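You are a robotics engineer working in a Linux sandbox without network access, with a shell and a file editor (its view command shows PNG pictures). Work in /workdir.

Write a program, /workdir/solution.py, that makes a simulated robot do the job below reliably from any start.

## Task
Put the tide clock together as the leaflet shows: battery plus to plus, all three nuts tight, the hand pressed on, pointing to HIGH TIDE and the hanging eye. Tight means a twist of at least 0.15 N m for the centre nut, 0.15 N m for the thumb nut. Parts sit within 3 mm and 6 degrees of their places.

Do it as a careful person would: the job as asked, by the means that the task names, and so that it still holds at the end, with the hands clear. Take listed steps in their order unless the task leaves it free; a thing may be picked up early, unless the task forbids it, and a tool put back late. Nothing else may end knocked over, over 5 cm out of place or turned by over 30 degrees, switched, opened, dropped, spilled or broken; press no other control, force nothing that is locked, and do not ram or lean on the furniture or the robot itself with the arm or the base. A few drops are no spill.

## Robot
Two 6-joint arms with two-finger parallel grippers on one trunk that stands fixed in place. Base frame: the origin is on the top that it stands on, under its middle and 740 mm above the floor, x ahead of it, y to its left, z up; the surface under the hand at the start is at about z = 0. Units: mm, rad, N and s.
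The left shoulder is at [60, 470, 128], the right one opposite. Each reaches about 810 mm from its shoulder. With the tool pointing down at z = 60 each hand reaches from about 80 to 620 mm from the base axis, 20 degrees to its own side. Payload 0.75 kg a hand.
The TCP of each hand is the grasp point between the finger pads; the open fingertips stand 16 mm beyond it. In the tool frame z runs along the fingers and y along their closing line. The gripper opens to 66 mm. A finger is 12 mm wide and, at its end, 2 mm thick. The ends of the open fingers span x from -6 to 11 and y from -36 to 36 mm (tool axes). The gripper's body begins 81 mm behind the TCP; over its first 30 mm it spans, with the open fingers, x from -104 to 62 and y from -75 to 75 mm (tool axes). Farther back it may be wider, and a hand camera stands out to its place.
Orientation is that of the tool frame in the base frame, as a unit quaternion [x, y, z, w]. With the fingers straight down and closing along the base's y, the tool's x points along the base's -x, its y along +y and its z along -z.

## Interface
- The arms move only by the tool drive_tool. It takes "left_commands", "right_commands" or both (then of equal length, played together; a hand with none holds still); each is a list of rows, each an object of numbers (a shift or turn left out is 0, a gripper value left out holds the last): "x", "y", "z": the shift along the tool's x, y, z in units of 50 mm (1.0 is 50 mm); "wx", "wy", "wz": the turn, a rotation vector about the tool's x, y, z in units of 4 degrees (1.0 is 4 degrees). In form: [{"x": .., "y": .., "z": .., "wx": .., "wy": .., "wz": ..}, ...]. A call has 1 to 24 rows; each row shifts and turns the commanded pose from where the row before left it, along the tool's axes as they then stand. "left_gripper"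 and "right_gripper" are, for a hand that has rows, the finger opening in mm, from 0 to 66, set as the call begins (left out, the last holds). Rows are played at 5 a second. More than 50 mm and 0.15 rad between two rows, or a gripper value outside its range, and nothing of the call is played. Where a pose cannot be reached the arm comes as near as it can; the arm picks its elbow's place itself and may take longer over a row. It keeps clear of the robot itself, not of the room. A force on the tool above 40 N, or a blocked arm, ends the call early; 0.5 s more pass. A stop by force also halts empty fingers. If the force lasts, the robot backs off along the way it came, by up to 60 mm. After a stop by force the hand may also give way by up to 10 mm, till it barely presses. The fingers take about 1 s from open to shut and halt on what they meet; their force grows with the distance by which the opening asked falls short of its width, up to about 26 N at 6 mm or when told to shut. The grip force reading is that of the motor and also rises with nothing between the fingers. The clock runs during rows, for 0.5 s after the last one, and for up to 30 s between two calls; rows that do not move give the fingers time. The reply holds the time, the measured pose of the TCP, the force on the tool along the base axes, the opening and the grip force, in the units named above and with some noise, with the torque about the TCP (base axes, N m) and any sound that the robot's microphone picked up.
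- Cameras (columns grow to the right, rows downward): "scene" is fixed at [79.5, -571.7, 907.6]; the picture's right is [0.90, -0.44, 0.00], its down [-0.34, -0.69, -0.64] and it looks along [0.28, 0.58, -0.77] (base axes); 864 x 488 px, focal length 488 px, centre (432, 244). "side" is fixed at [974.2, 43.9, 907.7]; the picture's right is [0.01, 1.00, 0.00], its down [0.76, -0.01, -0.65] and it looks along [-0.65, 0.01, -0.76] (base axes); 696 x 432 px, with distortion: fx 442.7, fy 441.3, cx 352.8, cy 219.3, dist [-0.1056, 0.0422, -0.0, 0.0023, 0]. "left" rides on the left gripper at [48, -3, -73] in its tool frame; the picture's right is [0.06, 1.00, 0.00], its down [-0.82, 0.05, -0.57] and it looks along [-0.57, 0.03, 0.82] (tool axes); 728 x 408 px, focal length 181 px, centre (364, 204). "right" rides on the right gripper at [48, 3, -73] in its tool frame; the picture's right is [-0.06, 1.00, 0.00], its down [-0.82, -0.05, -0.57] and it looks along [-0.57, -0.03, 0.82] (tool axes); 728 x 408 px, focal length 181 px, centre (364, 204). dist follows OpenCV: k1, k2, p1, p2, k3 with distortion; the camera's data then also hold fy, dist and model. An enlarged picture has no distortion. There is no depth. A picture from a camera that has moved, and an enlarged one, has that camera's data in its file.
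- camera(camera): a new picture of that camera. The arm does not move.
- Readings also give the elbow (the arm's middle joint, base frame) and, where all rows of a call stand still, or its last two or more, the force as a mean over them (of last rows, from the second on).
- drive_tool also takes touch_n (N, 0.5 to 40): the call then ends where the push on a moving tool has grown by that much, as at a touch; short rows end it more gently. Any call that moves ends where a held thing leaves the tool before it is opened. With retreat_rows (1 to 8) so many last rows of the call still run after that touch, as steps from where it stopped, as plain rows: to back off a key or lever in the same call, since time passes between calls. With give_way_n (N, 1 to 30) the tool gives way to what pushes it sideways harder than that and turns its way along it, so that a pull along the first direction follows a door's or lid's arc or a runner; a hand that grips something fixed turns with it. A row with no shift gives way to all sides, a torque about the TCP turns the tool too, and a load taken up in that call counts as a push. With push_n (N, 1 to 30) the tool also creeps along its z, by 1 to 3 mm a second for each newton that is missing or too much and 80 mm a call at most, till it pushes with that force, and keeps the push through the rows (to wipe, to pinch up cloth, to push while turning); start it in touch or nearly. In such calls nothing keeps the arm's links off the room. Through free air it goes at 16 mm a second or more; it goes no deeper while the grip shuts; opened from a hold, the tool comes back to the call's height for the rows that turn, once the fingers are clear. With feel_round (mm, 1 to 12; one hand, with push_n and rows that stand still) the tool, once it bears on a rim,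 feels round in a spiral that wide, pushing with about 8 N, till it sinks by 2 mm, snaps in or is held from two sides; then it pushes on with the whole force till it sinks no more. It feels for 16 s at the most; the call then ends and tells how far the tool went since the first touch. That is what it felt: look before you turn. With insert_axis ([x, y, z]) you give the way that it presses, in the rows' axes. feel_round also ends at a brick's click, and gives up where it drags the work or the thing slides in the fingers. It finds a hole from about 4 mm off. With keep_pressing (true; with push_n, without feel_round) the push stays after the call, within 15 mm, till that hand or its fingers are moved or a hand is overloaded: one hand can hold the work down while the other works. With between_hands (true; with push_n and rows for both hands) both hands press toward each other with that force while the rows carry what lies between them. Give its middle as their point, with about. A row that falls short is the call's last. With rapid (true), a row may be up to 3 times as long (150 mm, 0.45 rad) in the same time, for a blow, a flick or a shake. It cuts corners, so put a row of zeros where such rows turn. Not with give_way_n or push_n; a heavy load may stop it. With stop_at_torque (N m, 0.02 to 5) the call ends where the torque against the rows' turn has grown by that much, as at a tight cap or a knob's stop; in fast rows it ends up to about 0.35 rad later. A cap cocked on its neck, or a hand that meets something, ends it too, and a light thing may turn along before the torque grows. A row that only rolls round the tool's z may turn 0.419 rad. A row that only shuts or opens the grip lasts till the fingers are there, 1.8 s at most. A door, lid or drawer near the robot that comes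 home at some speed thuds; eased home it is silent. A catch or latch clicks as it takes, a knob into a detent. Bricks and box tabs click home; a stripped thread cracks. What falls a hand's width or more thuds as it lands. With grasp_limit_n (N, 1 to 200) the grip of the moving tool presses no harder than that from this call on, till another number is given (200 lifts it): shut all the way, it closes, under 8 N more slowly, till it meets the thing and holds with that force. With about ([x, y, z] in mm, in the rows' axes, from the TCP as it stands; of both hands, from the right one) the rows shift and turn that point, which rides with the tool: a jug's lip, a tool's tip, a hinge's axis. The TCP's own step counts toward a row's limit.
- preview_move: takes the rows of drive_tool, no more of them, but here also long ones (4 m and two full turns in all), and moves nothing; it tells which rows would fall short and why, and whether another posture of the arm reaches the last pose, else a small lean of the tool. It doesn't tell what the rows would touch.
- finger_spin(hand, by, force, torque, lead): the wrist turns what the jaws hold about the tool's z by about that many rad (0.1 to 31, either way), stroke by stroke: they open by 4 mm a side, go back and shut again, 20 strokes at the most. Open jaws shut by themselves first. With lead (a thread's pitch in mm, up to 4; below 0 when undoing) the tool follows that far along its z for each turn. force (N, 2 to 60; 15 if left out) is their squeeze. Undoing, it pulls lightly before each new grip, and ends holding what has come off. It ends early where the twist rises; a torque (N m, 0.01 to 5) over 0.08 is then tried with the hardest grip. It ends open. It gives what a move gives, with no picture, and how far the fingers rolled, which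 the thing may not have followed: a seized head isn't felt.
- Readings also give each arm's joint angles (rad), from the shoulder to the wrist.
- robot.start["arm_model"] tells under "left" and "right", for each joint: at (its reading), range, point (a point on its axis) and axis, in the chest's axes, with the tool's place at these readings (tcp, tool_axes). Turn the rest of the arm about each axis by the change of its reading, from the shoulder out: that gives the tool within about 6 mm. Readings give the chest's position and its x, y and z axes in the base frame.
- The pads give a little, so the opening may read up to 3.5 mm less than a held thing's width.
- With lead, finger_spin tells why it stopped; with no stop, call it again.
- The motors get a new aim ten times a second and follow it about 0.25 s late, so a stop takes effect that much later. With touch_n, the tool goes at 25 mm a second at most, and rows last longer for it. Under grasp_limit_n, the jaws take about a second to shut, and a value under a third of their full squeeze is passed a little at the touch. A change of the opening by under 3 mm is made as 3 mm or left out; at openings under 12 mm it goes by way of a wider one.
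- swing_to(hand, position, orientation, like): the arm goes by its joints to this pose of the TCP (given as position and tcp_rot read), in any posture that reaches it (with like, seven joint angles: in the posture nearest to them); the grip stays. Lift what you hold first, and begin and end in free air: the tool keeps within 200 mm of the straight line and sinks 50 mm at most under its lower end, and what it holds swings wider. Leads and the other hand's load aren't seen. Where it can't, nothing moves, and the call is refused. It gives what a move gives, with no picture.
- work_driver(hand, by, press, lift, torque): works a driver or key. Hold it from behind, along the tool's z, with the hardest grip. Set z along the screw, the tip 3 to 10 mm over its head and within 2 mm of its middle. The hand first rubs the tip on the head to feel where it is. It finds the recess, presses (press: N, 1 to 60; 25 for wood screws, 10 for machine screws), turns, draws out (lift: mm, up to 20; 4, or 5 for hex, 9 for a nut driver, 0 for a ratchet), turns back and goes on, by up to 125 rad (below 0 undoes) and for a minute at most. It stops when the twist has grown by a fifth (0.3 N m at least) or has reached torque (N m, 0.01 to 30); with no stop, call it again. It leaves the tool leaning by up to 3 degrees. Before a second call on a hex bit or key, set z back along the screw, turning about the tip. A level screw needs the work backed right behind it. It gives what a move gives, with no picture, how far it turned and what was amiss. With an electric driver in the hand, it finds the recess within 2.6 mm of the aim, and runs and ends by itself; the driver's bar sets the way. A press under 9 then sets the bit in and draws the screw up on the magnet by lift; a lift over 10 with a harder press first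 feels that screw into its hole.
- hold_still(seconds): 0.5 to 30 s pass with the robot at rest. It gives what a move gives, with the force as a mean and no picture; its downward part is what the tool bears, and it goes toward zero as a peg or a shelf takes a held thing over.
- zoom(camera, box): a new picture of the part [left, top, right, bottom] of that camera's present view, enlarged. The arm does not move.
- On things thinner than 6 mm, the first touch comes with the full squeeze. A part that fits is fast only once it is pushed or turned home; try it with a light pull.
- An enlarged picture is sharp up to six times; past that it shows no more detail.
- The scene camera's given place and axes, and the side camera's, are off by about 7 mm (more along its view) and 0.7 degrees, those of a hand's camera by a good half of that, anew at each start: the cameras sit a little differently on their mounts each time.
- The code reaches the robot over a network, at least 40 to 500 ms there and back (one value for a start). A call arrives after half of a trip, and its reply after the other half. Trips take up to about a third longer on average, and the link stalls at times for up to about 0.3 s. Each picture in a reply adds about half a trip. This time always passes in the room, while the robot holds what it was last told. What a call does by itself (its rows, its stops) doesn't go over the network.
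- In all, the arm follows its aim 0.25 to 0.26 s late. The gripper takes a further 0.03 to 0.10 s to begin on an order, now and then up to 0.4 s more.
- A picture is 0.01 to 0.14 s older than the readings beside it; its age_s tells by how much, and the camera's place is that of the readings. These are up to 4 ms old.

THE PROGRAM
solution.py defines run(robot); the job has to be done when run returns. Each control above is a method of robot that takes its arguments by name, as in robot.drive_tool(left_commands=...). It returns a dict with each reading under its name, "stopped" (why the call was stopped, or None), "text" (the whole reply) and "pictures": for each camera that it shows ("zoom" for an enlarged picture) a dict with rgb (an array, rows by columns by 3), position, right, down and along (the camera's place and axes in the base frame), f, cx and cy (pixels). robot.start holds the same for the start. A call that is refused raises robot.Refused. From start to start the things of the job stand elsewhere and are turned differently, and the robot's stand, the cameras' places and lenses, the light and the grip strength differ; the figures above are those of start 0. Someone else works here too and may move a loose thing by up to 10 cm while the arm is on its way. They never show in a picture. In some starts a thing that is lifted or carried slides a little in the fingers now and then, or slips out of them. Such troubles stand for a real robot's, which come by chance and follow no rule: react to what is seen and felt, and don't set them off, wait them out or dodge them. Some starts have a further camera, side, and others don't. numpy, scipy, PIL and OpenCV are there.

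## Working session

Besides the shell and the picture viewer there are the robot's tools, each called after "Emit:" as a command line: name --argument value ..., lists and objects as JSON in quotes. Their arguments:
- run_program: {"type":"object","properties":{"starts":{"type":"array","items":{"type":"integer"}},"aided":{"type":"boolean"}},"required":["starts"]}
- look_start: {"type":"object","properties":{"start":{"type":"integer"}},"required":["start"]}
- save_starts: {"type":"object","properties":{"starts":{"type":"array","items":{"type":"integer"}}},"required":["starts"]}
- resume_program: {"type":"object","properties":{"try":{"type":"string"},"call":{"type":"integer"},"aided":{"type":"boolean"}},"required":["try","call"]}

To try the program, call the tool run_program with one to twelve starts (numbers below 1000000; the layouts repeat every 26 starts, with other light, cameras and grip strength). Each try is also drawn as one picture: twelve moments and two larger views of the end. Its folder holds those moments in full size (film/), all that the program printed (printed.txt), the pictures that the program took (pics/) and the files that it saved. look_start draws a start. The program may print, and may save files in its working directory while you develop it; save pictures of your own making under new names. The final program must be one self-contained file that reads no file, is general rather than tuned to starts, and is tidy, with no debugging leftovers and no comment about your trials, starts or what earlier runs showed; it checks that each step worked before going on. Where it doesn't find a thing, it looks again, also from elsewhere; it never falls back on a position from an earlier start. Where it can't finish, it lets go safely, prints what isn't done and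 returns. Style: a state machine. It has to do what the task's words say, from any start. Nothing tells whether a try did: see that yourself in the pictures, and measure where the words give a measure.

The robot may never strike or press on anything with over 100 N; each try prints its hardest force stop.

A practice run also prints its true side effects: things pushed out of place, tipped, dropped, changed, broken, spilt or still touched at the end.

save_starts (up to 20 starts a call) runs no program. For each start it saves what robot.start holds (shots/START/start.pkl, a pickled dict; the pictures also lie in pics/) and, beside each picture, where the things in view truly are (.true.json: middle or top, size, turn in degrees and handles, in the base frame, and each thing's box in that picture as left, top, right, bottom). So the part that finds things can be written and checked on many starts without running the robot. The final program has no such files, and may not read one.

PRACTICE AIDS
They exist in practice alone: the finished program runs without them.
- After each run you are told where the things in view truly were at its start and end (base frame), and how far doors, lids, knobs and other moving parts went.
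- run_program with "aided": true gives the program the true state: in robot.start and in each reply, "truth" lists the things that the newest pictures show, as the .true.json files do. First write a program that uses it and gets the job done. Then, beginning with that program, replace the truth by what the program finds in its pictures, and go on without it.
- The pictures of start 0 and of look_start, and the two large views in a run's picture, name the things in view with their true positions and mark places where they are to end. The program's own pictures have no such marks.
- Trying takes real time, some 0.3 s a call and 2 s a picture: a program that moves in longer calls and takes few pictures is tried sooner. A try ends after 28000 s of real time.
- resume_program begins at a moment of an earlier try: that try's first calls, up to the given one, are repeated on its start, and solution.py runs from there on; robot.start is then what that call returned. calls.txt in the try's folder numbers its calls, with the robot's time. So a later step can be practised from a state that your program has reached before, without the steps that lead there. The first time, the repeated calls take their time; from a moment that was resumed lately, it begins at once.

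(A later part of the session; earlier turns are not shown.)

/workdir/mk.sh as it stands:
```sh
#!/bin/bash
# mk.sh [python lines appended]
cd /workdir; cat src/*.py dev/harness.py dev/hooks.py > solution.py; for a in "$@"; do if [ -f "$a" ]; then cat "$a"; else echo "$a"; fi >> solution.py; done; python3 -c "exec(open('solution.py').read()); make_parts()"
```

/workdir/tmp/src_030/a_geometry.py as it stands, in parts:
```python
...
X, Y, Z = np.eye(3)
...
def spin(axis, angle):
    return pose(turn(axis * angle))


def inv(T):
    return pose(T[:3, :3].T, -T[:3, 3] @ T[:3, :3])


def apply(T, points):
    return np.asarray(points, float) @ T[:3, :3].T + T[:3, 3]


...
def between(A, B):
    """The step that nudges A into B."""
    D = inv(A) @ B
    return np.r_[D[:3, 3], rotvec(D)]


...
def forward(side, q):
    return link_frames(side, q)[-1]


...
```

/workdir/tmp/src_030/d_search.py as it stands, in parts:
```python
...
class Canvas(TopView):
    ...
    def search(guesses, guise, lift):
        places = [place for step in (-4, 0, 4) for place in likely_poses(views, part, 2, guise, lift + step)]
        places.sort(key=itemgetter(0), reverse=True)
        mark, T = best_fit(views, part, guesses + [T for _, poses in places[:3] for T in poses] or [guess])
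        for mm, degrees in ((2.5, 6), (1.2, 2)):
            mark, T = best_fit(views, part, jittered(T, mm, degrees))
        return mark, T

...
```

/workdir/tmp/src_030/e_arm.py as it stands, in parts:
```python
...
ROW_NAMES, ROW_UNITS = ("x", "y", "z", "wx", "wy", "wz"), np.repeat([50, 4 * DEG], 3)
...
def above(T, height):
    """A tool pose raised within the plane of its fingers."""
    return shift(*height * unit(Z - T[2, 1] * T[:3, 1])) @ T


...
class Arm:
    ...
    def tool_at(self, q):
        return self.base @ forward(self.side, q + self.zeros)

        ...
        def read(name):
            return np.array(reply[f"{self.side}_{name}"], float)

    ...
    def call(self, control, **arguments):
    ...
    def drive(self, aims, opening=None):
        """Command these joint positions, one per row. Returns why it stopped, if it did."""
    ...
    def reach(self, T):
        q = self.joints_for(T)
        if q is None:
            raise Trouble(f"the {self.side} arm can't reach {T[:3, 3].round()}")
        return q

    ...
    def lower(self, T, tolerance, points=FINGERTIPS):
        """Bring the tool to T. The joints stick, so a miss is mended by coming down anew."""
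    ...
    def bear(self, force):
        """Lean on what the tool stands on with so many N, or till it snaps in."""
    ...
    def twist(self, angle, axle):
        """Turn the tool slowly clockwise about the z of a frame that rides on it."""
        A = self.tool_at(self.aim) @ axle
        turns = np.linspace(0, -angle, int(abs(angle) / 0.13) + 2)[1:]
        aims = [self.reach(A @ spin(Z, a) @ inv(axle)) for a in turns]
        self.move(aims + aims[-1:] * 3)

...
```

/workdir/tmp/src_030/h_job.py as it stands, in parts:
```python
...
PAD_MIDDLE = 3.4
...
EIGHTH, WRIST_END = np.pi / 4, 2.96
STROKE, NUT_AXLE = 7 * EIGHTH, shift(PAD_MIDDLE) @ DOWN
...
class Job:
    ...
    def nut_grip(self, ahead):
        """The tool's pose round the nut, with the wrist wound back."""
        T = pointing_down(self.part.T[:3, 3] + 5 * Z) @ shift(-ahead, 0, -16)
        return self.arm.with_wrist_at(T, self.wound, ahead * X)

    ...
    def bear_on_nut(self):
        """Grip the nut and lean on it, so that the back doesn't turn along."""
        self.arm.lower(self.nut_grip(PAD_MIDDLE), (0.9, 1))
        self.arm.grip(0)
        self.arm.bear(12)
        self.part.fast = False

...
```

```bash
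cd /workdir && cat dev/s_tight.py; python3 dev/s_tight.py 030 2>&1 | cut -c1-220 | head -70; sed -n 644,648p runs/030_start140/calls.txt | cut -c1-300; ls runs/030_start140; grep -n "grasp_force" dev/harness.py
```

```text
import sys,re,glob
for run in sorted(glob.glob(f'/workdir/runs/{sys.argv[1]}*')):
    cur=None
    for l in open(run+'/out.txt'):
        m=re.search(r'===== (\w+) (\w*)',l)
        if m:
            if cur: print(run[-2:],cur[0],cur[1][:5],f'{sum(a for a,_,_ in cur[2]):.1f}rad',' '.join(f'{z*100:.0f}/{g}' for a,z,g in cur[2][-7:]))
            cur=(l.split()[0],m[2],[]) if m[1]=='TIGHTEN' else None
        m=re.search(r'twist (\S+) .*Mz (\S+) lag (\S+)',l)
        if m and cur: cur[2].append((float(m[1]),float(m[2]),int(m[3])))
30 [300 centr 5.7rad 4/5 2/4 8/6 5/8 3/11 4/7 2/6
30 [341 centr 0.9rad 2/4 4/7 20/20 33/28 44/33
30 [585 thumb 5.6rad 4/2 4/-2 5/1 5/2 4/-1 4/3 0/3
30 [621 thumb 1.2rad 2/4 8/6 12/7 29/17 34/22 38/24 34/24
30 [755 thumb 4.9rad 9/5 5/8 8/7 10/11 19/13 10/9 34/27
31 [367 centr 5.4rad 1/0 3/-1 3/1 5/5 5/-3 4/-1 4/-3
31 [410 centr 1.3rad 3/0 5/2 -2/0 19/10 28/19 31/20 25/16
31 [647 thumb 5.6rad 4/3 6/5 5/7 0/10 5/11 4/2 4/7
31 [684 thumb 2.9rad 2/11 6/8 8/12 22/22 24/25 22/15 16/15
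31 [719 thumb 1.0rad 26/26 20/14 9/7 20/18 28/29
31 [845 thumb 5.5rad 5/-13 10/-10 3/-11 7/-7 7/-10 1/-9 8/-12
31 [883 thumb 3.6rad 10/-3 6/-4 6/-10 22/2 29/4 34/8 37/22
32 [353 centr 5.0rad 9/3 7/7 6/7 6/7 -1/2 2/1 6/4
32 [393 centr 0.8rad 4/1 2/7 21/13 34/24
32 [611 thumb 5.6rad 8/7 7/6 1/5 5/9 7/10 1/10 3/2
32 [650 thumb 2.9rad 6/6 2/1 5/5 3/6 18/17 32/26 21/20
32 [834 thumb 5.3rad 4/11 4/12 6/18 0/13 7/14 3/5 4/14
32 [871 thumb 3.5rad 11/16 9/11 7/16 2/12 13/20 29/31 33/35
33 [388 centr 5.5rad 6/3 6/8 6/2 9/2 0/-1 5/8 16/13
33 [433 centr 0.3rad 22/11 31/24
33 [670 thumb 5.5rad 5/8 8/6 4/5 6/3 2/10 4/7 1/12
33 [709 thumb 2.4rad 5/6 1/6 2/4 6/13 7/11 6/15 35/25
33 [947 thumb 4.2rad 11/6 14/12 3/8 24/18 33/23 34/28 40/32
34 [438 centr 5.7rad 6/6 4/8 4/8 5/12 3/9 2/15 17/23
34 [482 centr 0.2rad 31/25 38/27
34 [705 thumb 5.4rad 1/3 4/12 7/7 7/9 2/8 5/11 3/8
34 [754 thumb 5.2rad 5/8 4/11 10/16 24/21 30/33 29/31 25/25
34 [898 thumb 5.4rad 8/13 10/14 10/19 12/17 12/19 5/11 6/15
34 [934 thumb 1.1rad 10/19 7/9 11/19 26/31 32/32 39/32
35 [319 centr 4.1rad 6/10 7/5 5/11 6/4 23/24 30/26 38/29
35 [559 thumb 5.6rad 6/9 3/6 6/9 2/9 6/4 5/5 7/7
35 [598 thumb 0.9rad 6/9 10/13 27/25 34/27 27/24
35 [706 thumb 5.0rad 5/-1 9/7 5/2 6/8 19/12 13/11 8/11
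35 [741 thumb 1.7rad 9/4 8/8 2/-2 25/16 32/19 34/24 41/22
36 [265 centr 5.4rad 4/7 7/7 4/4 0/-3 4/0 2/3 25/16
36 [306 centr 0.2rad 31/17
36 [522 thumb 5.6rad 3/-3 5/0 5/-6 4/1 0/-2 5/-4 0/-5
36 [568 thumb 1.1rad 7/3 6/6 13/12 26/23 26/23
36 [702 thumb 5.5rad 8/-2 3/3 2/-9 2/-3 3/-7 -1/-8 6/-7
36 [738 thumb 3.4rad 9/5 11/1 -4/-9 24/6 29/13 33/18 38/18
37 [310 centr 5.6rad 5/9 5/6 7/9 3/5 7/9 -2/4 14/10
37 [353 centr 0.3rad 22/18 43/33
37 [579 thumb 5.1rad 5/9 8/7 4/9 5/11 1/13 6/15 10/10
37 [616 thumb 0.9rad 13/16 17/24 30/29 36/38 34/37 30/33
37 [754 thumb 5.2rad 6/20 6/16 3/17 11/20 4/11 11/20 11/20
37 [792 thumb 1.7rad 2/10 15/23 4/18 1/19 16/17 28/29 35/33
38 [309 centr 5.7rad 2/11 1/7 6/10 5/14 3/9 0/12 0/6
38 [350 centr 1.9rad 4/10 2/8 0/12 6/14 6/18 26/31 42/41
38 [553 thumb 5.1rad 6/9 3/9 4/6 0/9 2/8 3/9 5/12
38 [588 thumb 5.4rad -2/11 2/5 7/11 20/18 24/25 29/27 23/22
38 [722 thumb 5.5rad 4/26 5/23 2/16 7/21 4/25 10/25 6/23
38 [760 thumb 1.4rad 5/28 8/29 8/26 14/27 34/39 32/37 40/48
39 [316 centr 5.0rad 3/4 6/5 1/3 4/6 1/3 15/12 33/24
39 [527 thumb 5.5rad 8/-1 5/-3 4/1 4/-3 5/1 9/-2 5/0
39 [564 thumb 1.4rad 9/4 9/0 8/0 22/14 27/18 38/23 36/16
39 [678 thumb 5.6rad 8/0 10/8 13/9 8/7 9/7 0/-2 19/13
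39 [718 thumb 0.4rad 29/24 37/22 36/26
40 [358 centr 5.7rad 5/9 4/4 2/4 -1/4 1/5 1/4 -1/6
40 [398 centr 1.8rad -3/2 -2/2 2/5 2/2 8/11 28/25 20/17
40 [601 thumb 5.7rad 2/4 -2/2 4/3 4/4 0/1 4/2 3/7
40 [637 thumb 1.3rad 7/4 17/12 27/15 23/12 21/10 14/9 2/0
40 [667 thumb 0.5rad 25/25 24/19 16/8
40 [697 thumb 0.3rad 19/14 9/7
40 [725 thumb 0.3rad 23/19 15/11
40 [753 thumb 0.4rad 7/5 25/17
40 [778 thumb 0.0rad 
40 [804 thumb 1.0rad 23/13 5/9 15/14 20/16 13/16
41 [381 centr 2.7rad 5/6 1/6 2/10 1/13 4/5 18/18 35/31
41 [704 thumb 4.6rad 4/9 3/13 5/12 8/22 27/25 28/30 24/31
41 [747 thumb 0.3rad 35/33 34/30 30/27
644 1643.4 s drive_tool
645 1645.1 s drive_tool
646 1646.5 s drive_tool
647 1648.2 s drive_tool
648 1649.7 s drive_tool
calls.txt
ck
d
film
film.png
o
out.txt
pics
printed.txt
solution.py
v
```

```bash
cd /workdir && cat > dev/s_grip.py <<'EOF'
import sys,re,glob,numpy as np
rows=[]
for run in sorted(sum((glob.glob(f'/workdir/runs/{r}*') for r in sys.argv[1:]),[])):
    st=None;W=[];Y=[];seq=[];drag=[]
    for l in open(run+'/out.txt'):
        m=re.search(r'===== (\w+) (\w*)',l)
        if m: st=(m[1],m[2]);seq=[]
        m=re.search(r'twist (\S+) .*Mz (\S+) lag (\S+) w (\S+)',l)
        if m and st and st[0]=='TIGHTEN':
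            z,w=float(m[2]),float(m[4]);seq.append((z,w))
            if st[1].startswith('thumb'): W.append(w)
            if z<.14: drag.append(z)
            if len(seq)>1 and w>min(x[1] for x in seq)+.4 and seq[-2][1]<=min(x[1] for x in seq)+.4: Y.append(st[1][0]+'%.0f'%(100*max(x[0] for x in seq[-2:])))
    if W: rows.append((np.median(W),run.split('/')[-1],round(np.mean(drag)*100),Y))
for r in sorted(rows)[::-1]: print(*r)
EOF
python3 dev/s_grip.py 024 025 026 027 028 029 030 | head -40; python3 dev/s_grip.py 024 025 026 027 028 029 030 | awk '{print $1}' | uniq -c
```

```text
21.6 027_start60 5 ['t25']
21.5 030_start137 5 ['t34']
21.5 029_start107 4 ['t29']
21.4 030_start141 5 ['t34']
21.4 030_start140 3 ['c28', 't27', 't25', 't19', 't23', 't25', 't20']
21.4 030_start136 4 ['t26']
21.4 030_start134 4 ['t29']
21.4 030_start133 4 ['t35']
21.4 030_start132 4 ['t32']
21.4 030_start131 4 ['c31', 't24', 't26', 't28']
21.4 029_start112 4 ['t30']
21.4 029_start110 4 ['t28']
21.4 027_start61 5 []
21.4 027_start59 4 ['t28']
21.4 027_start56 4 ['c26', 't25']
21.4 027_start55 4 ['t29']
21.4 026_start36 3 ['t32']
21.4 026_start34 5 []
21.4 026_start32 4 ['c29', 't30', 't21', 't33']
21.4 026_start31 4 ['t32']
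21.4 026_start29 5 []
21.4 026_start26 4 ['t31', 't30']
21.3 030_start139 5 ['t38']
21.3 030_start135 5 ['t34']
21.3 029_start104 4 ['c24', 'c29', 't27']
21.3 028_start88 4 ['c25', 't31']
21.3 028_start85 4 ['t35']
21.3 028_start81 4 []
21.3 027_start62 4 ['t32']
21.3 027_start57 5 []
21.3 027_start53 5 []
21.3 026_start33 4 []
21.3 026_start30 5 []
21.2 030_start138 4 ['t29']
21.2 030_start130 4 ['t38']
21.2 027_start58 4 ['t34']
21.2 026_start37 6 []
21.2 026_start28 4 []
21.2 026_start27 4 []
21.2 024_start28 4 []
      1 21.6
      2 21.5
     19 21.4
     11 21.3
      8 21.2
      1 21.1
```

```bash
cd /workdir && cat dev/harness.py; grep -h "AUDIT.*nut \[" runs/027_*/out.txt | python3 -c "
import sys,re
print(sorted(min(float(x) for x in re.findall(r'\(?\[?(-?0\.\d+), 2',l)) for l in sys.stdin))"; grep -l finger_spin runs/*/solution.py runs/*/calls.txt 2>/dev/null | head
```

```text
# ======================= dev harness =======================
import pickle as _pk,os as _os,time as _time,json as _json,sys as _sys,traceback as _tb,io as _io
np.set_printoptions(precision=2,suppress=True,linewidth=220);cv2.setNumThreads(1)
Shape.traced=[];Shape.__getstate__=lambda s:{**s.__dict__,"traced":[]}
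_out=None;_H={}
def log(*a): print(f"[{_H['r'].n} {_H['r'].t:.0f}]",*a,file=_out)
D6=np.array([1,1,1,1/DEG,1/DEG,1/DEG])
def P(T): return None if T is None else np.r_[T[:3,3],yaw_of(T)/DEG,tilt_of(T)/DEG]
class _R:
    def __init__(s,r): s.r=r;s.start=r.start;s.Refused=r.Refused;s.n=0;s.t=0;s.truth=[];s.last=r.start
    def __getattr__(s,n):
        def f(**k):
            s.n+=1;r=getattr(s.r,n)(**k);s.t=r.get('t',s.t)
            if r.get('truth'): s.truth=r['truth']
            if 'left_position' in r: s.last=r
            ex={a:b for a,b in r.items() if not a.startswith(('left_','right_','chest')) and a not in('t','text','pictures','truth') and b and 'joints allow' not in a and 'stops so' not in a and not a.startswith('stopped in')}
            if ex and n!='zoom': log('   <',n,str(ex).replace('; the commanded pose is now the measured one','').replace('tool went since the first touch','went'))
            return r
        return f
def truth(name): return [[round(x) for x in (*t['centre'],t.get('yaw'))] for t in _H['r'].truth if name in t['name'] and 'board' not in t['name']]
def _overlay(view,items):
    im=view.rgb[...,::-1].copy()
    for k,(shape,T) in enumerate(items):
        Q,_=shape.seen_from(apply(inv(T),view.T[:3,3]));Q=apply(T,Q)
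        for u in view.project(Q[view.shows(Q)]): cv2.circle(im,(int(u[0]*16),int(u[1]*16)),9,[(0,255,0),(255,0,255)][k%2],-1,cv2.LINE_AA,4)
    return im
def snap(tag,views,items):
    _os.makedirs('o',exist_ok=True)
    for v in views: cv2.imwrite(f"o/{v.n:04d}_{tag.replace(' ','')}.jpg",_overlay(v,items),[1,92])
class _Pk(_pk.Pickler):
    def persistent_id(s,o):
        if isinstance(o,_R): return ('robot',)
        if isinstance(o,type) and globals().get(o.__name__) is o and o.__module__==Job.__module__: return ('class',o.__name__)
        if isinstance(o,State): return ('state',o.name)
        if isinstance(o,View): return ('view',{k:v for k,v in o.__dict__.items() if k not in('rgb','smooth')})
class _Up(_pk.Unpickler):
    def persistent_load(s,i):
        if i[0]=='robot': return _H.get('r')
        if i[0]=='class': return globals()[i[1]]
        if i[0]=='state': return State.__members__.get(i[1],State.CHECK)
        v=View.__new__(View);v.__dict__=i[1];v.rgb=cv2.imread(v.file)[...,::-1].copy();v.smooth=cv2.GaussianBlur(v.rgb.astype(np.float32),(0,0),.8);return v
def dump(o,path):
    _os.makedirs(_os.path.dirname(path),exist_ok=True)
    with open(path,'wb') as f: _Pk(f).dump(o)
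def undump(path): return _Up(open(path,'rb')).load()
def hook(owner,name,after=None,before=None):
    old=getattr(owner,name) if owner else globals()[name]
    def new(*a,**k):
        if before: before(*a,**k)
        r=old(*a,**k)
        if after: after(r,*a,**k)
        return r
    setattr(owner,name,new) if owner else globals().__setitem__(name,new)
def _pic(v,arm,box):
    v.n=_H['r'].n;_os.makedirs('v',exist_ok=True);v.file=_os.path.abspath(f'v/{v.n:04d}.png');cv2.imwrite(v.file,v.rgb[...,::-1]);_H['views']=_H.get('views',[])[-1:]+[v]
def refresh(job):
    b=job.bench
    for old,new in zip([b.back,b.leaflet,*b.boards,*b.parts],[make_back(),make_leaflet(),make_board(),make_board(),*make_parts()]):
        keep={k:old.__dict__[k] for k in('T','in_hand','mounted','seat','fast','failed_grasps') if k in old.__dict__};old.__class__=new.__class__;old.__dict__={**old.__dict__,**new.__dict__,**keep}
    for p in b.parts:
        if p.seat is not None: p.seat=pose(p.seat,p.seats[0][:3,3])
    b.back.shape.carry([(p.shape,p.seat) for p in b.parts if p.mounted])
    fresh=Job(_H['r'])
    for a,f in((job,fresh),(b,fresh.bench),*zip(b.arms,fresh.bench.arms)):
        for k,v in f.__dict__.items(): a.__dict__.setdefault(k,v)
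RESUME=None;STOP=lambda job:False;EXPERIMENT=None
def run(robot):
    global _out
    _out=open('out.txt','w',1);r=_H['r']=_R(robot);hook(Arm,'picture',_pic);hooks()
    if RESUME:
        job=undump(RESUME);r.n=int(_os.path.basename(RESUME).split('_')[0]);refresh(job)
        for a in job.bench.arms: q=a.q;a.note(robot.start);log('resume dq',(a.q-q)*1e3)
    else: job=Job(r)
    _H['job']=job
    try:
        if EXPERIMENT: EXPERIMENT(job)
        while job.state is not State.END:
            name=job.part.name.replace(' ','') if job.part else ''
            log('=====',job.state.name,name,f'cpu {_time.process_time():.0f}');dump(job,f'ck/{r.n}_{job.state.name}_{name}.pkl')
            if STOP(job): break
            job.step()
    except Exception:
        log(_tb.format_exc());print(_tb.format_exc()[-600:])
    print('calls',r.n,'t',round(r.t),job.state.name,job.part and job.part.name)
[-0.9, -0.56, -0.47, -0.43, -0.42, -0.42, -0.41, -0.31, -0.31, -0.29, -0.29, -0.29, -0.27, -0.27, -0.26, -0.26, -0.26, -0.25, -0.25, -0.23, -0.23, -0.23, -0.23, -0.23, -0.22, -0.22, -0.22, -0.19, -0.18]
runs/014_start1/solution.py
runs/014_start2/solution.py
runs/014_start3/solution.py
runs/014_start4/solution.py
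runs/015_start26/solution.py
runs/015_start3/solution.py
runs/016_start26/solution.py
runs/017_start26/solution.py
runs/018_start26/solution.py
runs/019_start26/solution.py
```

```bash
cd /workdir && grep -h "finger_spin" runs/01[4-9]*/out.txt | head -5 | cut -c1-250; cat > tmp/x1.py <<'EOF'
RESUME='/workdir/runs/030_start140/ck/667_TIGHTEN_thumbnut.pkl'
def EXPERIMENT(job):
    a=job.arm;b=job.bench
    def tr(tag):
        r=_H['r'].camera(camera='scene');T={}
        print(tag,[(t['name'][:6],np.round(t['centre'],1).tolist(),round(t['yaw'],1)) for t in r['truth'] if 'thumb' in t['name'] or 'back' in t['name']],'gf',_H['r'].last[a.side+'_grasp_force'],'w',a.opening)
    tr('start');job.bear_on_nut();tr('gripped')
    for by in (0.5,0.5):
        r=a.call('finger_spin',hand=a.side,by=by,force=60,torque=0.35);print(r['text'][:900]);tr('spun')
STOP=lambda job:True
EOF
./mk.sh tmp/x1.py
```

```text
[199 555]    < finger_spin {'stopped': 'the grip shut on nothing', 'fingers rolled': 2.67, 'strokes': 3}
[182 576]    < finger_spin {'fingers rolled': 8.919, 'strokes': 7}
```

Emit:
resume_program --try "030_start140" --call 667 --aided true

```text
start 140: the program ran to its end; ended at 1740 s after 12 calls; force stops 0; side effects: clock dog1 is still touched; picture: runs/031_start140/film.png
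truly, at the start (base frame, mm): tide clock back middle [346.0, 96.0, 35.0], turned -94.0 degrees; clock movement middle [376.0, 575.0, 25.0], turned 12.0 degrees; tide dial middle [385.0, 340.0, 26.0], turned -90.0 degrees; porthole rim middle [383.0, -158.0, 27.0], turned -92.0 degrees; battery middle [140.0, -10.0, 7.0], turned -78.0 degrees; centre nut middle [288.0, -80.0, 14.0], turned -174.0 degrees; clock hand middle [211.0, 549.0, 6.0], turned -11.0 degrees; thumb nut middle [196.0, -236.0, 10.0], turned 118.0 degrees; thumb nut middle [197.0, -168.0, 9.0], turned 70.0 degrees; movement board middle [335.0, 360.0, 10.0], turned -90.0 degrees; porthole board middle [338.0, -157.0, 4.0], turned -92.0 degrees; tide clock leaflet middle [600.0, 100.0, 133.0], turned -90.0 degrees
truly, at the end (base frame, mm): tide clock back middle [329.0, 92.0, 35.0], turned -107.0 degrees; clock movement middle [330.0, 92.0, 43.0], turned -107.0 degrees; tide dial middle [322.0, 95.0, 43.0], turned -107.0 degrees; porthole rim middle [322.0, 95.0, 37.0], turned -106.0 degrees; battery middle [294.0, 103.0, 29.0], turned -106.0 degrees; centre nut middle [322.0, 94.0, 54.0], turned -36.0 degrees; clock hand middle [333.0, 91.0, 67.0], turned -105.0 degrees; thumb nut middle [196.0, -236.0, 10.0], turned 118.0 degrees; thumb nut middle [302.0, 29.0, 62.0], turned 109.0 degrees; porthole board middle [338.0, -157.0, 4.0], turned -92.0 degrees; tide clock leaflet middle [600.0, 100.0, 133.0], turned -90.0 degrees; movement board middle [335.0, 360.0, 10.0], turned -90.0 degrees
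start [('tide c', [339.0, 98.0, 35.0], -98.0), ('thumb ', [196.0, -236.0, 10.0], 118.0), ('thumb ', [321.0, 30.0, 62.0], 119.0)] gf 0.0 w 38.1
gripped [('tide c', [338.0, 97.0, 35.0], -98.0), ('thumb ', [196.0, -236.0, 10.0], 118.0), ('thumb ', [321.0, 30.0, 62.0], 118.0)] gf 25.4 w 21.4
t: 1724.5
left_position: [316.8, 33.3, 84.5]
left_tcp_rot: [-0.431, 0.902, -0.002, -0.036]
left_wrist_force: [0.6, -2.6, 0.1]
left_mean force: [0.76, -0.97, 0.47]
left_moment: [0.12, 0.0, 0.01]
left_grip_width: 34.4
left_grasp_force: 0.1
left_joint angles: [1.011, 0.578, 0.0, 1.206, 0.073, 1.361, 1.885]
left_elbow: [173.0, 289.1, 347.0]
right_position: [305.6, -472.5, 247.0]
right_tcp_rot: [0.048, 0.998, 0.04, -0.008]
right_wrist_force: [-0.3, -0.4, -0.3]
right_mean force: [0.1, -0.08, 0.16]
right_moment: [-0.01, 0.01, 0.01]
right_grip_width: 65.4
right_grasp_force: 0.0
right_joint angles: [-0.073, -0.363, 0.0, 1.88, 0.079, 1.644, 0.028]
right_elbow: [9.0, -466.1, 429.8]
chest position: [-0.2, 0.1, 128.0]
chest axes: [[1.0, 0.0, 0.0], [0.0, 1.0, 0.0], [0.0, 0.0, 1.0]]
fingers rolled: 0.506
strokes: 2
spun [('tide c', [336.0, 98.0, 35.0], -100.0), ('thumb ', [196.0, -236.0, 10.0], 118.0), ('thumb ', [316.0, 32.0, 62.0], 116.0)] gf 0.1 w 34.4
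t: 1739.8
left_position: [317.9, 33.4, 83.3]
left_tcp_rot: [-0.279, 0.96, -0.009, -0.029]
left_wrist_force: [1.6, -1.5, 0.4]
left_mean force: [1.01, -1.49, 0.78]
left_moment: [0.05, 0.0, 0.01]
left_grip_width: 0.0
left_grasp_force: 19.4
left_joint angles: [1.014, 0.578, 0.0, 1.208, 0.063, 1.356, 1.566]
left_elbow: [173.0, 289.1, 347.0]
right_position: [305.6, -472.5, 247.0]
right_tcp_rot: [0.048, 0.998, 0.04, -0.008]
right_wrist_force: [-0.5, 0.1, -0.7]
right_mean force: [-0.18, 0.23, -0.05]
right_moment: [-0.02, 0.0, 0.04]
right_grip_width: 65.4
right_grasp_force: 0.0
right_joint angles: [-0.073, -0.363, 0.0, 1.88, 0.079, 1.644, 0.028]
right_elbow: [9.0, -466.1, 429.8]
chest position: [-0.2, 0.1, 128.0]
chest axes: [[1.0, 0.0, 0.0], [0.0, 1.0, 0.0], [0.0, 0.0, 1.0]]
fingers rolled: 0.122
strokes: 1
stopped: the grip shut on nothing
spun [('tide c', [329.0, 92.0, 35.0], -107.0), ('thumb ', [196.0, -236.0, 10.0], 118.0), ('thumb ', [302.0, 29.0, 62.0], 109.0)] gf 19.4 w 0.0
calls 679 t 1740 TIGHTEN thumb nut
```

```bash
cd /workdir && cat > tmp/x1.py <<'EOF'
RESUME='/workdir/runs/030_start140/ck/667_TIGHTEN_thumbnut.pkl'
def EXPERIMENT(job):
    a=job.arm;b=job.bench
    V=open('/workdir/tmp/variant.txt').read().split();open('/workdir/tmp/variant.txt','w').write(' '.join(V[1:]));V=V[0];print('VARIANT',V)
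    def tr(tag):
        r=_H['r'].camera(camera='scene');B=[t for t in r['truth'] if 'back' in t['name']][0];N=[t for t in r['truth'] if 'thumb' in t['name'] and t['centre'][2]>50]
        print(tag,'rel',N and N[0]['yaw']-B['yaw']-217,'back',B['yaw'],'w',a.opening,'Mz',a.torque[2],'tipz',apply(a.tool,16*Z)[2].round(1),'F',a.force)
    def fast(angle,step):
        A=a.tool_at(a.aim)@NUT_AXLE;aims=[a.reach(A@spin(Z,t)@inv(NUT_AXLE)) for t in np.linspace(0,-angle,int(np.ceil(abs(angle)/step))+1)[1:]];aims+=aims[-1:]
        poses=[forward(a.side,q) for q in (a.aim,*aims)];rows=[dict(zip(ROW_NAMES,(between(A,B)/ROW_UNITS).tolist())) for A,B in zip(poses,poses[1:])]
        a.call('drive_tool',**{a.side+'_commands':rows},rapid=True);a.aim=aims[-1]
    def grip(ahead,force,deep=0):
        a.lower(above(job.nut_grip(ahead),-deep),(0.9,1));a.grip(0)
        if force: a.bear(force)
        tr('gripped')
    if V=='fast':
        grip(PAD_MIDDLE,12);fast(0.44,0.44);tr('fast')
    if V=='light':
        grip(PAD_MIDDLE,4)
        for i in range(3): a.twist(0.16,NUT_AXLE);tr('tw')
    if V=='again':
        grip(PAD_MIDDLE,0);q0=a.aim
        for i in range(4):
            a.bear(8);a.twist(0.3,NUT_AXLE);tr('tw');a.drive([q0]*3,30);a.grip(0);tr('regrip')
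        for i in range(8): a.twist(-0.04,NUT_AXLE);print(a.torque[2],end=' ')
        tr('undone')
STOP=lambda job:True
EOF
./mk.sh tmp/x1.py; echo fast light again > tmp/variant.txt
```

```text
(no output)
```

Emit:
resume_program --try "030_start140" --call 667 --aided true

```text
start 140: the program ran to its end; ended at 1716 s after 10 calls; force stops 0; side effects: clock dog1 is still touched; picture: runs/032_start140/film.png
truly, at the start (base frame, mm): tide clock back middle [346.0, 96.0, 35.0], turned -94.0 degrees; clock movement middle [376.0, 575.0, 25.0], turned 12.0 degrees; tide dial middle [385.0, 340.0, 26.0], turned -90.0 degrees; porthole rim middle [383.0, -158.0, 27.0], turned -92.0 degrees; battery middle [140.0, -10.0, 7.0], turned -78.0 degrees; centre nut middle [288.0, -80.0, 14.0], turned -174.0 degrees; clock hand middle [211.0, 549.0, 6.0], turned -11.0 degrees; thumb nut middle [196.0, -236.0, 10.0], turned 118.0 degrees; thumb nut middle [197.0, -168.0, 9.0], turned 70.0 degrees; movement board middle [335.0, 360.0, 10.0], turned -90.0 degrees; porthole board middle [338.0, -157.0, 4.0], turned -92.0 degrees; tide clock leaflet middle [600.0, 100.0, 133.0], turned -90.0 degrees
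truly, at the end (base frame, mm): tide clock back middle [338.0, 97.0, 35.0], turned -98.0 degrees; tide dial middle [331.0, 99.0, 43.0], turned -100.0 degrees; porthole rim middle [331.0, 99.0, 37.0], turned -98.0 degrees; centre nut middle [331.0, 98.0, 54.0], turned -28.0 degrees; clock hand middle [343.0, 97.0, 67.0], turned -97.0 degrees; thumb nut middle [196.0, -236.0, 10.0], turned 118.0 degrees; thumb nut middle [321.0, 30.0, 62.0], turned 115.0 degrees; porthole board middle [338.0, -157.0, 4.0], turned -92.0 degrees; tide clock leaflet middle [600.0, 100.0, 133.0], turned -90.0 degrees; movement board middle [335.0, 360.0, 10.0], turned -90.0 degrees
VARIANT fast
gripped rel -1.0 back -98.0 w 21.4 Mz -0.06 tipz 60.6 F [ 2.5 -1.8 12.2]
fast rel -4.0 back -98.0 w 22.9 Mz 0.22 tipz 59.1 F [-1.4  5.2  5.7]
calls 677 t 1716 TIGHTEN thumb nut
```

Emit:
resume_program --try "030_start140" --call 667 --aided true

```text
start 140: the program ran to its end; ended at 1719 s after 13 calls; force stops 0; side effects: clock dog1 is still touched; picture: runs/033_start140/film.png
truly, at the start (base frame, mm): tide clock back middle [346.0, 96.0, 35.0], turned -94.0 degrees; clock movement middle [376.0, 575.0, 25.0], turned 12.0 degrees; tide dial middle [385.0, 340.0, 26.0], turned -90.0 degrees; porthole rim middle [383.0, -158.0, 27.0], turned -92.0 degrees; battery middle [140.0, -10.0, 7.0], turned -78.0 degrees; centre nut middle [288.0, -80.0, 14.0], turned -174.0 degrees; clock hand middle [211.0, 549.0, 6.0], turned -11.0 degrees; thumb nut middle [196.0, -236.0, 10.0], turned 118.0 degrees; thumb nut middle [197.0, -168.0, 9.0], turned 70.0 degrees; movement board middle [335.0, 360.0, 10.0], turned -90.0 degrees; porthole board middle [338.0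, -157.0, 4.0], turned -92.0 degrees; tide clock leaflet middle [600.0, 100.0, 133.0], turned -90.0 degrees
truly, at the end (base frame, mm): tide clock back middle [338.0, 97.0, 35.0], turned -98.0 degrees; tide dial middle [331.0, 99.0, 43.0], turned -100.0 degrees; porthole rim middle [331.0, 99.0, 37.0], turned -98.0 degrees; centre nut middle [331.0, 98.0, 54.0], turned -28.0 degrees; clock hand middle [343.0, 97.0, 67.0], turned -97.0 degrees; thumb nut middle [196.0, -236.0, 10.0], turned 118.0 degrees; thumb nut middle [321.0, 30.0, 62.0], turned 115.0 degrees; porthole board middle [338.0, -157.0, 4.0], turned -92.0 degrees; tide clock leaflet middle [600.0, 100.0, 133.0], turned -90.0 degrees; movement board middle [335.0, 360.0, 10.0], turned -90.0 degrees
VARIANT light
gripped rel -1.0 back -98.0 w 21.4 Mz -0.05 tipz 59.8 F [ 2.7 -2.4  8.6]
tw rel -2.0 back -98.0 w 21.8 Mz 0.3 tipz 59.8 F [-1.8  3.5  3.8]
tw rel -3.0 back -98.0 w 22.6 Mz 0.24 tipz 59.7 F [-2.9  4.9  2. ]
tw rel -3.0 back -98.0 w 22.9 Mz 0.16 tipz 59.5 F [-2.   4.7  4.4]
calls 680 t 1719 TIGHTEN thumb nut
```

Emit:
resume_program --try "030_start140" --call 667 --aided true

```text
start 140: the program ran to its end; ended at 1717 s after 11 calls; force stops 0; side effects: clock dog1 is still touched; picture: runs/034_start140/film.png
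truly, at the start (base frame, mm): tide clock back middle [346.0, 96.0, 35.0], turned -94.0 degrees; clock movement middle [376.0, 575.0, 25.0], turned 12.0 degrees; tide dial middle [385.0, 340.0, 26.0], turned -90.0 degrees; porthole rim middle [383.0, -158.0, 27.0], turned -92.0 degrees; battery middle [140.0, -10.0, 7.0], turned -78.0 degrees; centre nut middle [288.0, -80.0, 14.0], turned -174.0 degrees; clock hand middle [211.0, 549.0, 6.0], turned -11.0 degrees; thumb nut middle [196.0, -236.0, 10.0], turned 118.0 degrees; thumb nut middle [197.0, -168.0, 9.0], turned 70.0 degrees; movement board middle [335.0, 360.0, 10.0], turned -90.0 degrees; porthole board middle [338.0, -157.0, 4.0], turned -92.0 degrees; tide clock leaflet middle [600.0, 100.0, 133.0], turned -90.0 degrees
truly, at the end (base frame, mm): tide clock back middle [339.0, 97.0, 35.0], turned -98.0 degrees; tide dial middle [331.0, 99.0, 43.0], turned -99.0 degrees; porthole rim middle [331.0, 99.0, 37.0], turned -98.0 degrees; centre nut middle [331.0, 99.0, 54.0], turned -28.0 degrees; clock hand middle [343.0, 97.0, 67.0], turned -97.0 degrees; thumb nut middle [196.0, -236.0, 10.0], turned 118.0 degrees; thumb nut middle [321.0, 30.0, 62.0], turned 117.0 degrees; porthole board middle [338.0, -157.0, 4.0], turned -92.0 degrees; tide clock leaflet middle [600.0, 100.0, 133.0], turned -90.0 degrees; movement board middle [335.0, 360.0, 10.0], turned -90.0 degrees
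VARIANT again
gripped rel -1.0 back -98.0 w 21.4 Mz -0.04 tipz 60.5 F [ 1.9 -1.   6.9]
tw rel -2.0 back -98.0 w 22.6 Mz 0.22 tipz 59.7 F [-2.7  4.2  4. ]
^
  File "solution.py", line 2314, in EXPERIMENT
    a.bear(8);a.twist(0.3,NUT_AXLE);tr('tw');a.drive([q0]*3,30);a.grip(0);tr('regrip')
                                             ~~~~~~~^^^^^^^^^^^
  File "solution.py", line 2216, in new
    r=old(*a,**k)
  File "solution.py", line 1164, in drive
    reply = self.call("drive_tool", **{f"{self.side}_commands": rows[first:first + 24]}, **options)
  File "solution.py", line 1071, in call
    raise Trouble(f"{control} was refused: {refusal}")
<run_path>.hooks.<locals>.T2: drive_tool was refused: row 1 steps farther than a row can; nothing moved

calls 678 t 1717 TIGHTEN thumb nut
```

```bash
cd /workdir && python3 - <<'EOF'
s=open('tmp/x1.py').read()
s=s[:s.index("    if V=='again'")]+'''    if V=='undo':
        job.wound+=2*EIGHTH;grip(PAD_MIDDLE,5)
        for i in range(16):
            a.twist(-0.05,NUT_AXLE);m=[a.torque[2]]
            print(m[0],end=' ')
            if i%2: tr('undone')
        for i in range(18):
            a.twist(0.05,NUT_AXLE);print(a.torque[2],end=' ')
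            if i%2: tr('redone')
STOP=lambda job:True
'''
open('tmp/x1.py','w').write(s)
EOF
./mk.sh tmp/x1.py; echo undo > tmp/variant.txt
```

```text
(no output)
```

Emit:
resume_program --try "030_start140" --call 667 --aided true

```text
start 140: the program ran to its end; ended at 1765 s after 55 calls; force stops 0; side effects: clock dog1 is still touched; picture: runs/035_start140/film.png
truly, at the start (base frame, mm): tide clock back middle [346.0, 96.0, 35.0], turned -94.0 degrees; clock movement middle [376.0, 575.0, 25.0], turned 12.0 degrees; tide dial middle [385.0, 340.0, 26.0], turned -90.0 degrees; porthole rim middle [383.0, -158.0, 27.0], turned -92.0 degrees; battery middle [140.0, -10.0, 7.0], turned -78.0 degrees; centre nut middle [288.0, -80.0, 14.0], turned -174.0 degrees; clock hand middle [211.0, 549.0, 6.0], turned -11.0 degrees; thumb nut middle [196.0, -236.0, 10.0], turned 118.0 degrees; thumb nut middle [197.0, -168.0, 9.0], turned 70.0 degrees; movement board middle [335.0, 360.0, 10.0], turned -90.0 degrees; porthole board middle [338.0, -157.0, 4.0], turned -92.0 degrees; tide clock leaflet middle [600.0, 100.0, 133.0], turned -90.0 degrees
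truly, at the end (base frame, mm): tide clock back middle [338.0, 97.0, 35.0], turned -98.0 degrees; tide dial middle [331.0, 99.0, 43.0], turned -99.0 degrees; porthole rim middle [331.0, 99.0, 37.0], turned -97.0 degrees; centre nut middle [331.0, 99.0, 54.0], turned -28.0 degrees; clock hand middle [342.0, 97.0, 67.0], turned -97.0 degrees; thumb nut middle [196.0, -236.0, 10.0], turned 118.0 degrees; thumb nut middle [321.0, 30.0, 62.0], turned 119.0 degrees; porthole board middle [338.0, -157.0, 4.0], turned -92.0 degrees; tide clock leaflet middle [600.0, 100.0, 133.0], turned -90.0 degrees; movement board middle [335.0, 360.0, 10.0], turned -90.0 degrees
VARIANT undo
gripped rel -1.0 back -98.0 w 21.4 Mz -0.05 tipz 60.5 F [ 2.2 -2.4  8.5]
-0.23 -0.17 undone rel 4.0 back -98.0 w 21.4 Mz -0.17 tipz 60.4 F [-1.6  3.2  3.5]
-0.14 -0.17 undone rel 10.0 back -98.0 w 21.4 Mz -0.17 tipz 60.4 F [ 1.6 -0.3 11.6]
-0.16 -0.16 undone rel 15.0 back -98.0 w 21.4 Mz -0.16 tipz 60.4 F [ 1.1  0.1 12.3]
-0.08 -0.06 undone rel 22.0 back -98.0 w 21.4 Mz -0.06 tipz 60.5 F [ 2.4 -2.1 11.9]
-0.05 -0.03 undone rel 28.0 back -98.0 w 21.4 Mz -0.03 tipz 60.5 F [-0.5  1.8  4.9]
-0.04 -0.05 undone rel 33.0 back -98.0 w 21.4 Mz -0.05 tipz 60.5 F [0.1 0.7 4.9]
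-0.06 -0.01 undone rel 40.0 back -98.0 w 21.4 Mz -0.01 tipz 60.4 F [0.  2.  7.3]
-0.05 -0.03 undone rel 45.0 back -98.0 w 21.4 Mz -0.03 tipz 60.3 F [ 1.4 -2.2  7.6]
0.05 0.1 redone rel 41.0 back -98.0 w 21.4 Mz 0.1 tipz 60.3 F [-1.3  3.6  3. ]
0.06 0.02 redone rel 35.0 back -98.0 w 21.4 Mz 0.02 tipz 60.2 F [0.9 0.1 5.6]
0.06 0.05 redone rel 29.0 back -98.0 w 21.4 Mz 0.05 tipz 60.2 F [-0.7  3.4  3.5]
0.04 0.06 redone rel 24.0 back -98.0 w 21.4 Mz 0.06 tipz 60.2 F [-0.9  1.5  3.7]
0.09 0.09 redone rel 19.0 back -98.0 w 21.4 Mz 0.09 tipz 60.1 F [-1.9  2.9  3.2]
0.14 0.14 redone rel 14.0 back -98.0 w 21.4 Mz 0.14 tipz 60.1 F [-1.5  2.   4.2]
0.13 0.19 redone rel 9.0 back -98.0 w 21.4 Mz 0.19 tipz 60.1 F [-2.4  5.   3.5]
0.21 0.25 redone rel 4.0 back -98.0 w 21.4 Mz 0.25 tipz 59.9 F [-2.7  4.6  3.1]
0.29 0.28 redone rel 0.0 back -98.0 w 21.6 Mz 0.28 tipz 59.9 F [-3.   4.8  2.6]
calls 722 t 1764 TIGHTEN thumb nut
```

```bash
cd /workdir && cat src/d_parts.py; grep -h "twist .* w " runs/030*/out.txt | awk '{print $NF}' | sort -n | uniq -c | tr '\n' ' '
```

```text
# ------------------------------------------------------------------- parts

def pointing_down(p, yaw=0.0, lean=0.0):
    """A tool pose; the camera looks along `yaw`, and `lean` raises the fingers that way."""
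    return upright(p, yaw) @ DOWN @ spin(Y, -lean)


class Thing:
    """Something on the table. Its pose T is None while it is unknown or in a hand."""

    def __init__(self, name, shape, extent, T=None):
        self.name, self.shape, self.extent, self.T = name, shape, extent, T


class Grasp:
    """The tool's pose in the part's frame, and the width that the fingers close on."""

    def __init__(self, T, width, lean=0.0):
        self.T, self.width, self.lean, self.cost = T, width, lean, 5 * abs(lean)


def pinch(point, yaw, lean, width, rest=np.eye(4), ahead=2.0):
    """The grasp with the fingertips at a point of the part, `ahead` mm off the wrist's axis."""
    tips = pointing_down(np.add(point, 5 * abs(np.sin(lean)) * Z), yaw, lean)
    return Grasp(rest @ tips @ shift(-ahead, 0, -16), width, lean)


class Part(Thing):
    """A thing that can be recognised: by its edges, and by patches of colour.

    `face` is the middle of the side seen from above, `level` its usual height over the
    table. `attitudes` are the usual ways for it to lie, `tumbles` those after a fall; then
    it is turned back by one of its `holds`: a point, the axis to pinch along, and the width.
    On the way to one of its `seats` it is steered by its `guides`: so many mm over the
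    seat it has its `entry`, is stuck if still above its `perch`, and meets its `thread`.
    A part that has to be pressed home takes the push on its `crown`.
    """

    def __init__(self, name, shape, extent, face, level, attitudes, patches, grasps=(), seats=(), entry=0.0,
                 guides=ring(1, 0, count=2), perch=3.8, crown=None, pitch=0.0, thread=0.0,
                 core=(0, 0, 0), tumbles=(), holds=()):
        super().__init__(name, shape, extent)
        self.face, self.core, self.level, self.flat = np.array(face, float), np.array(core, float), level, attitudes[0]
        self.patches, self.grasps, self.seats, self.entry, self.guides = patches, grasps, seats, entry, guides
        self.perch, self.crown, self.pitch, self.thread, self.is_nut = perch, crown, pitch, thread, pitch > 0
        self.holds, self.guises = holds, [[attitude @ shift(*-self.face) for attitude in attitudes]]
        if tumbles:
            poses = [tumble @ shift(*-self.core) for tumble in tumbles]
            self.guises.append([shift(z=BOARD_TOP / 2 - level - self.lowest(T)) @ T for T in poses])
        self.in_hand, self.seat, self.fast, self.mounted, self.failed_grasps = None, None, False, False, []

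    @property
    def spot(self):
        return apply(self.T, self.face)

    @property
    def width(self):
        """Where it is held for mounting."""
        return self.grasps[0].width

    def fallen(self, T):
        return len(self.guises) > 1 and tilt_of(T) > 65 * DEG

    def patches_at(self, T):
        """Of a fallen part, only the colour of its core counts."""
        core = self.core + grid(*[(-3, 3)] * 3)
        return [(name, core) for name, _ in self.patches[:2]] if self.fallen(T) else self.patches

    def lowest(self, T):
        return apply(T, self.shape.points)[:, 2].min()

    def lying(self, spot, yaw, attitude=None):
        """The part's pose when it touches the ground at a spot; flat, unless told otherwise."""
        T = (self.flat if attitude is None else attitude) @ shift(*-self.face)
        return upright(spot - min(self.lowest(T), T[2, 3]) * Z, yaw) @ T

    def at_rest(self, T):
        """A fitted pose cleared of its noise: the roll of a lying cylinder, a slight tilt."""
        flat = self.flat
        if abs(flat[2, 2]) < 0.5:
            T = max((T @ spin(Z, a) for a in angles(180)), key=lambda U: (U @ inv(flat))[2, 2])
        if tilt_of(T @ inv(flat)) > 5 * DEG:
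            return T
        return upright(apply(T, self.face), yaw_of(T @ inv(flat))) @ flat @ shift(*-self.face)


LEANS = np.radians([0, 10, -10, 20, -20, 32, -32])
FLAT = [spin(Z, a) for a in angles(36)]
MOVEMENT_TOP = BACK_TOP + 20
PIN_TOP = BACK_TOP + 50


def tipped(count, *turns):
    """Attitudes tipped about these axes by so many degrees, each facing `count` ways."""
    return [spin(Z, a) @ spin(axis, degrees * DEG) for axis, degrees in turns for a in angles(count)]


def make_board():
    def border(out):
        return np.r_[grid([-130 - out, 130 + out], range(-120, 121, 40), [BOARD_TOP]),
                     grid(range(-120, 121, 40), [-135 - out, 135 + out], [BOARD_TOP])]

    return Part("board", board_shape(), 190, (0, 0, BOARD_TOP), BOARD_TOP, [spin(Z, a) for a in angles(120)[:60]],
                [("-table", border(-14)), ("table", border(9))])


def make_leaflet():
    return Part("leaflet", leaflet_shape(), 380, (0, 0, 0), 0, [spin(Z, a * DEG) for a in range(-30, 31, 2)],
                [("-table", grid([12, 30], range(-195, 196, 30), [0])), ("table", grid([-8], range(-195, 196, 30), [0])),
                 *(("table", grid([0, 10, 20], [y], [0])) for y in (-236, 236))])


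def make_back():
    return Part("back", back_shape(), 105, (0, 0, BACK_TOP), BACK_TOP, FLAT,
                [("wood", ring(73, BACK_TOP)), ("-wood", ring(98, BACK_TOP)), ("-table", ring(8, 7) + EYE_X * X)])


def make_battery():
    rest = spin(Y, -np.pi / 2)
    return Part("battery", battery_shape(), 27, (0, 0, 0), 12, [T @ inv(rest) for T in FLAT],
                [("blue", grid([0], [-3, 3], range(-21, 8, 7))), ("red", grid([0], [-3, 3], [16, 21]))],
                [pinch((x, 0, -4), yaw, lean, 14, rest) for x in (0, -18, 18) for yaw in angles(2) for lean in LEANS]
                + [pinch((0, 0, -4), yaw + np.pi / 2, lean, 51, rest) for yaw in angles(2) for lean in 1.3 * LEANS[1:]],
                [upright((-29, 0, 29), -np.pi / 2) @ inv(rest)], 10, grid([0], [0], [-18, 18]), perch=8.5, crown=7)


def make_movement():
    return Part("movement", movement_shape(), 52, (9, 0, 19.5), 25, FLAT,
                [*((name, grid([-8, 9, 26], [-17, 17], [19.5])) for name in ("dark", "-wood")),
                 *(("grey", ring(18.5, 19.5, (a, a + 90), 4) + 9 * X) for a in range(0, 360, 90)),
                 ("warm", ring(2.5, 33, count=8))],
                [pinch((9, 0, 9.5), yaw, lean, 44) for yaw in angles(4) for lean in LEANS],
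                [shift(z=BACK_TOP)], 5, ring(22, 0, count=4) + 9 * X, core=(9, 0, 10),
                tumbles=tipped(24, (X, 90), (X, -90), (Y, 90), (Y, -90), (Y, 135)),
                holds=[((9, 0, 10), axis, 44) for axis in (X, Y)])


def make_dial():
    return Part("dial", dial_shape(), 51, (0, 0, 3.2), 21, FLAT,
                [("blue", np.r_[ring(36, 3.2, (20, 85), 6), ring(36, 3.2, (-20, -85), 6)]),
                 ("warm", ring(36, 3.2, (100, 270))), ("light", ring(17, 3.2)), ("red", grid([40, 43], [0], [3.2]))],
                [pinch((0, 0, 5), yaw + np.pi / 8, lean, 19.8) for yaw in angles(8) for lean in LEANS],
                [shift(z=MOVEMENT_TOP)], PIN_TOP - MOVEMENT_TOP)


def make_nut(name, radius, height, bore, tint, place, tip, pitch):
    return Part(name, nut_shape(radius, height, bore), 19, (0, 0, height), height + 4,
                [np.eye(4)] + tipped(8, (Y, 24), (Y, 45)),
                [(tint, ring(8, height)), ("-table", ring(8, height))],
                [pinch((0, 0, 3.5), yaw, lean, 2 * radius, ahead=1) for yaw in angles(24) for lean in LEANS],
                [upright(place, a) for a in angles(24)], tip - place[2], perch=12.8, pitch=pitch, thread=6.7,
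                core=(0, 0, height / 2 + 0.5), tumbles=[DOWN] + tipped(36, (Y, 90)) + tipped(8, (Y, 145)),
                holds=[((0, 0, height / 2 + 0.5), axis, 2 * radius) for axis in ring(1, 0, (0, 180), 4)])


def make_hand():
    return Part("hand", hand_shape(), 41, (0, 0, 1.8), 7, [spin(Z, a) for a in angles(48)],
                [("red", grid([-13, 12, 17, 22, 27], [0], [1.8])), ("red", ring(3, 5, count=6)),
                 ("-red", grid([17, 22, 27], [-7, 7], [1.8])), ("-blue", ring(13, 1.8))],
                [pinch((0, 0, 2.5), yaw, lean, 14) for yaw in angles(2) for lean in LEANS],
                [shift(z=61)], PIN_TOP - 61, perch=5.5, crown=11,
                core=(0, 0, 6), tumbles=tipped(36, (X, 180), (X, 90), (X, -90)),
                holds=[((0, 0, 9.5), X, 14), ((12, 0, 1), X, 56)])


def make_rim():
    walls = [a + half for a in np.radians([0, 25, -25, 50, -50]) for half in angles(2)]
    return Part("rim", rim_shape(), 88, (0, 0, 38), 45, FLAT[:18],
                [("brass", ring(52.7, 38, count=24)), ("warm", grid([-6, 6], [-72, -62, 62, 72], [38])),
                 ("-brass", ring(15, 38))],
                [pinch((52.7 * np.cos(a), 52.7 * np.sin(a), 26), a + np.pi / 2 + half, lean, 3.5)
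                 for a in walls for half in angles(2) for lean in LEANS],
                [upright(BACK_TOP * Z, a) for a in angles(2)], STUD_TOP - POST_TOP,
                grid([0], [-STUD_Y, STUD_Y], [30]))


def make_parts():
    """The loose parts in the leaflet's order."""
    return [make_battery(), make_movement(), make_dial(),
            make_nut("centre nut", 10.95, 11, 4.33, "grey", (0, 0, MOVEMENT_TOP + 11), PIN_TOP, 1.25),
            make_hand(), make_rim(),
            *(make_nut("thumb nut", 11.47, 13, 3.32, "warm", (0, y, POST_TOP + 8), STUD_TOP, 1.0)
              for y in (-STUD_Y, STUD_Y))]
      1 20.1       1 20.2      38 20.3      75 20.4      86 20.5       2 20.6      22 20.7       2 20.8      28 21.1      85 21.2      81 21.3     301 21.4      55 21.5       1 21.6       1 21.7       7 21.8       2 21.9       2 22.0       1 22.1       4 22.2       1 22.3       3 22.4       6 22.6       7 22.7       3 22.8       4 22.9       1 23.0 
```

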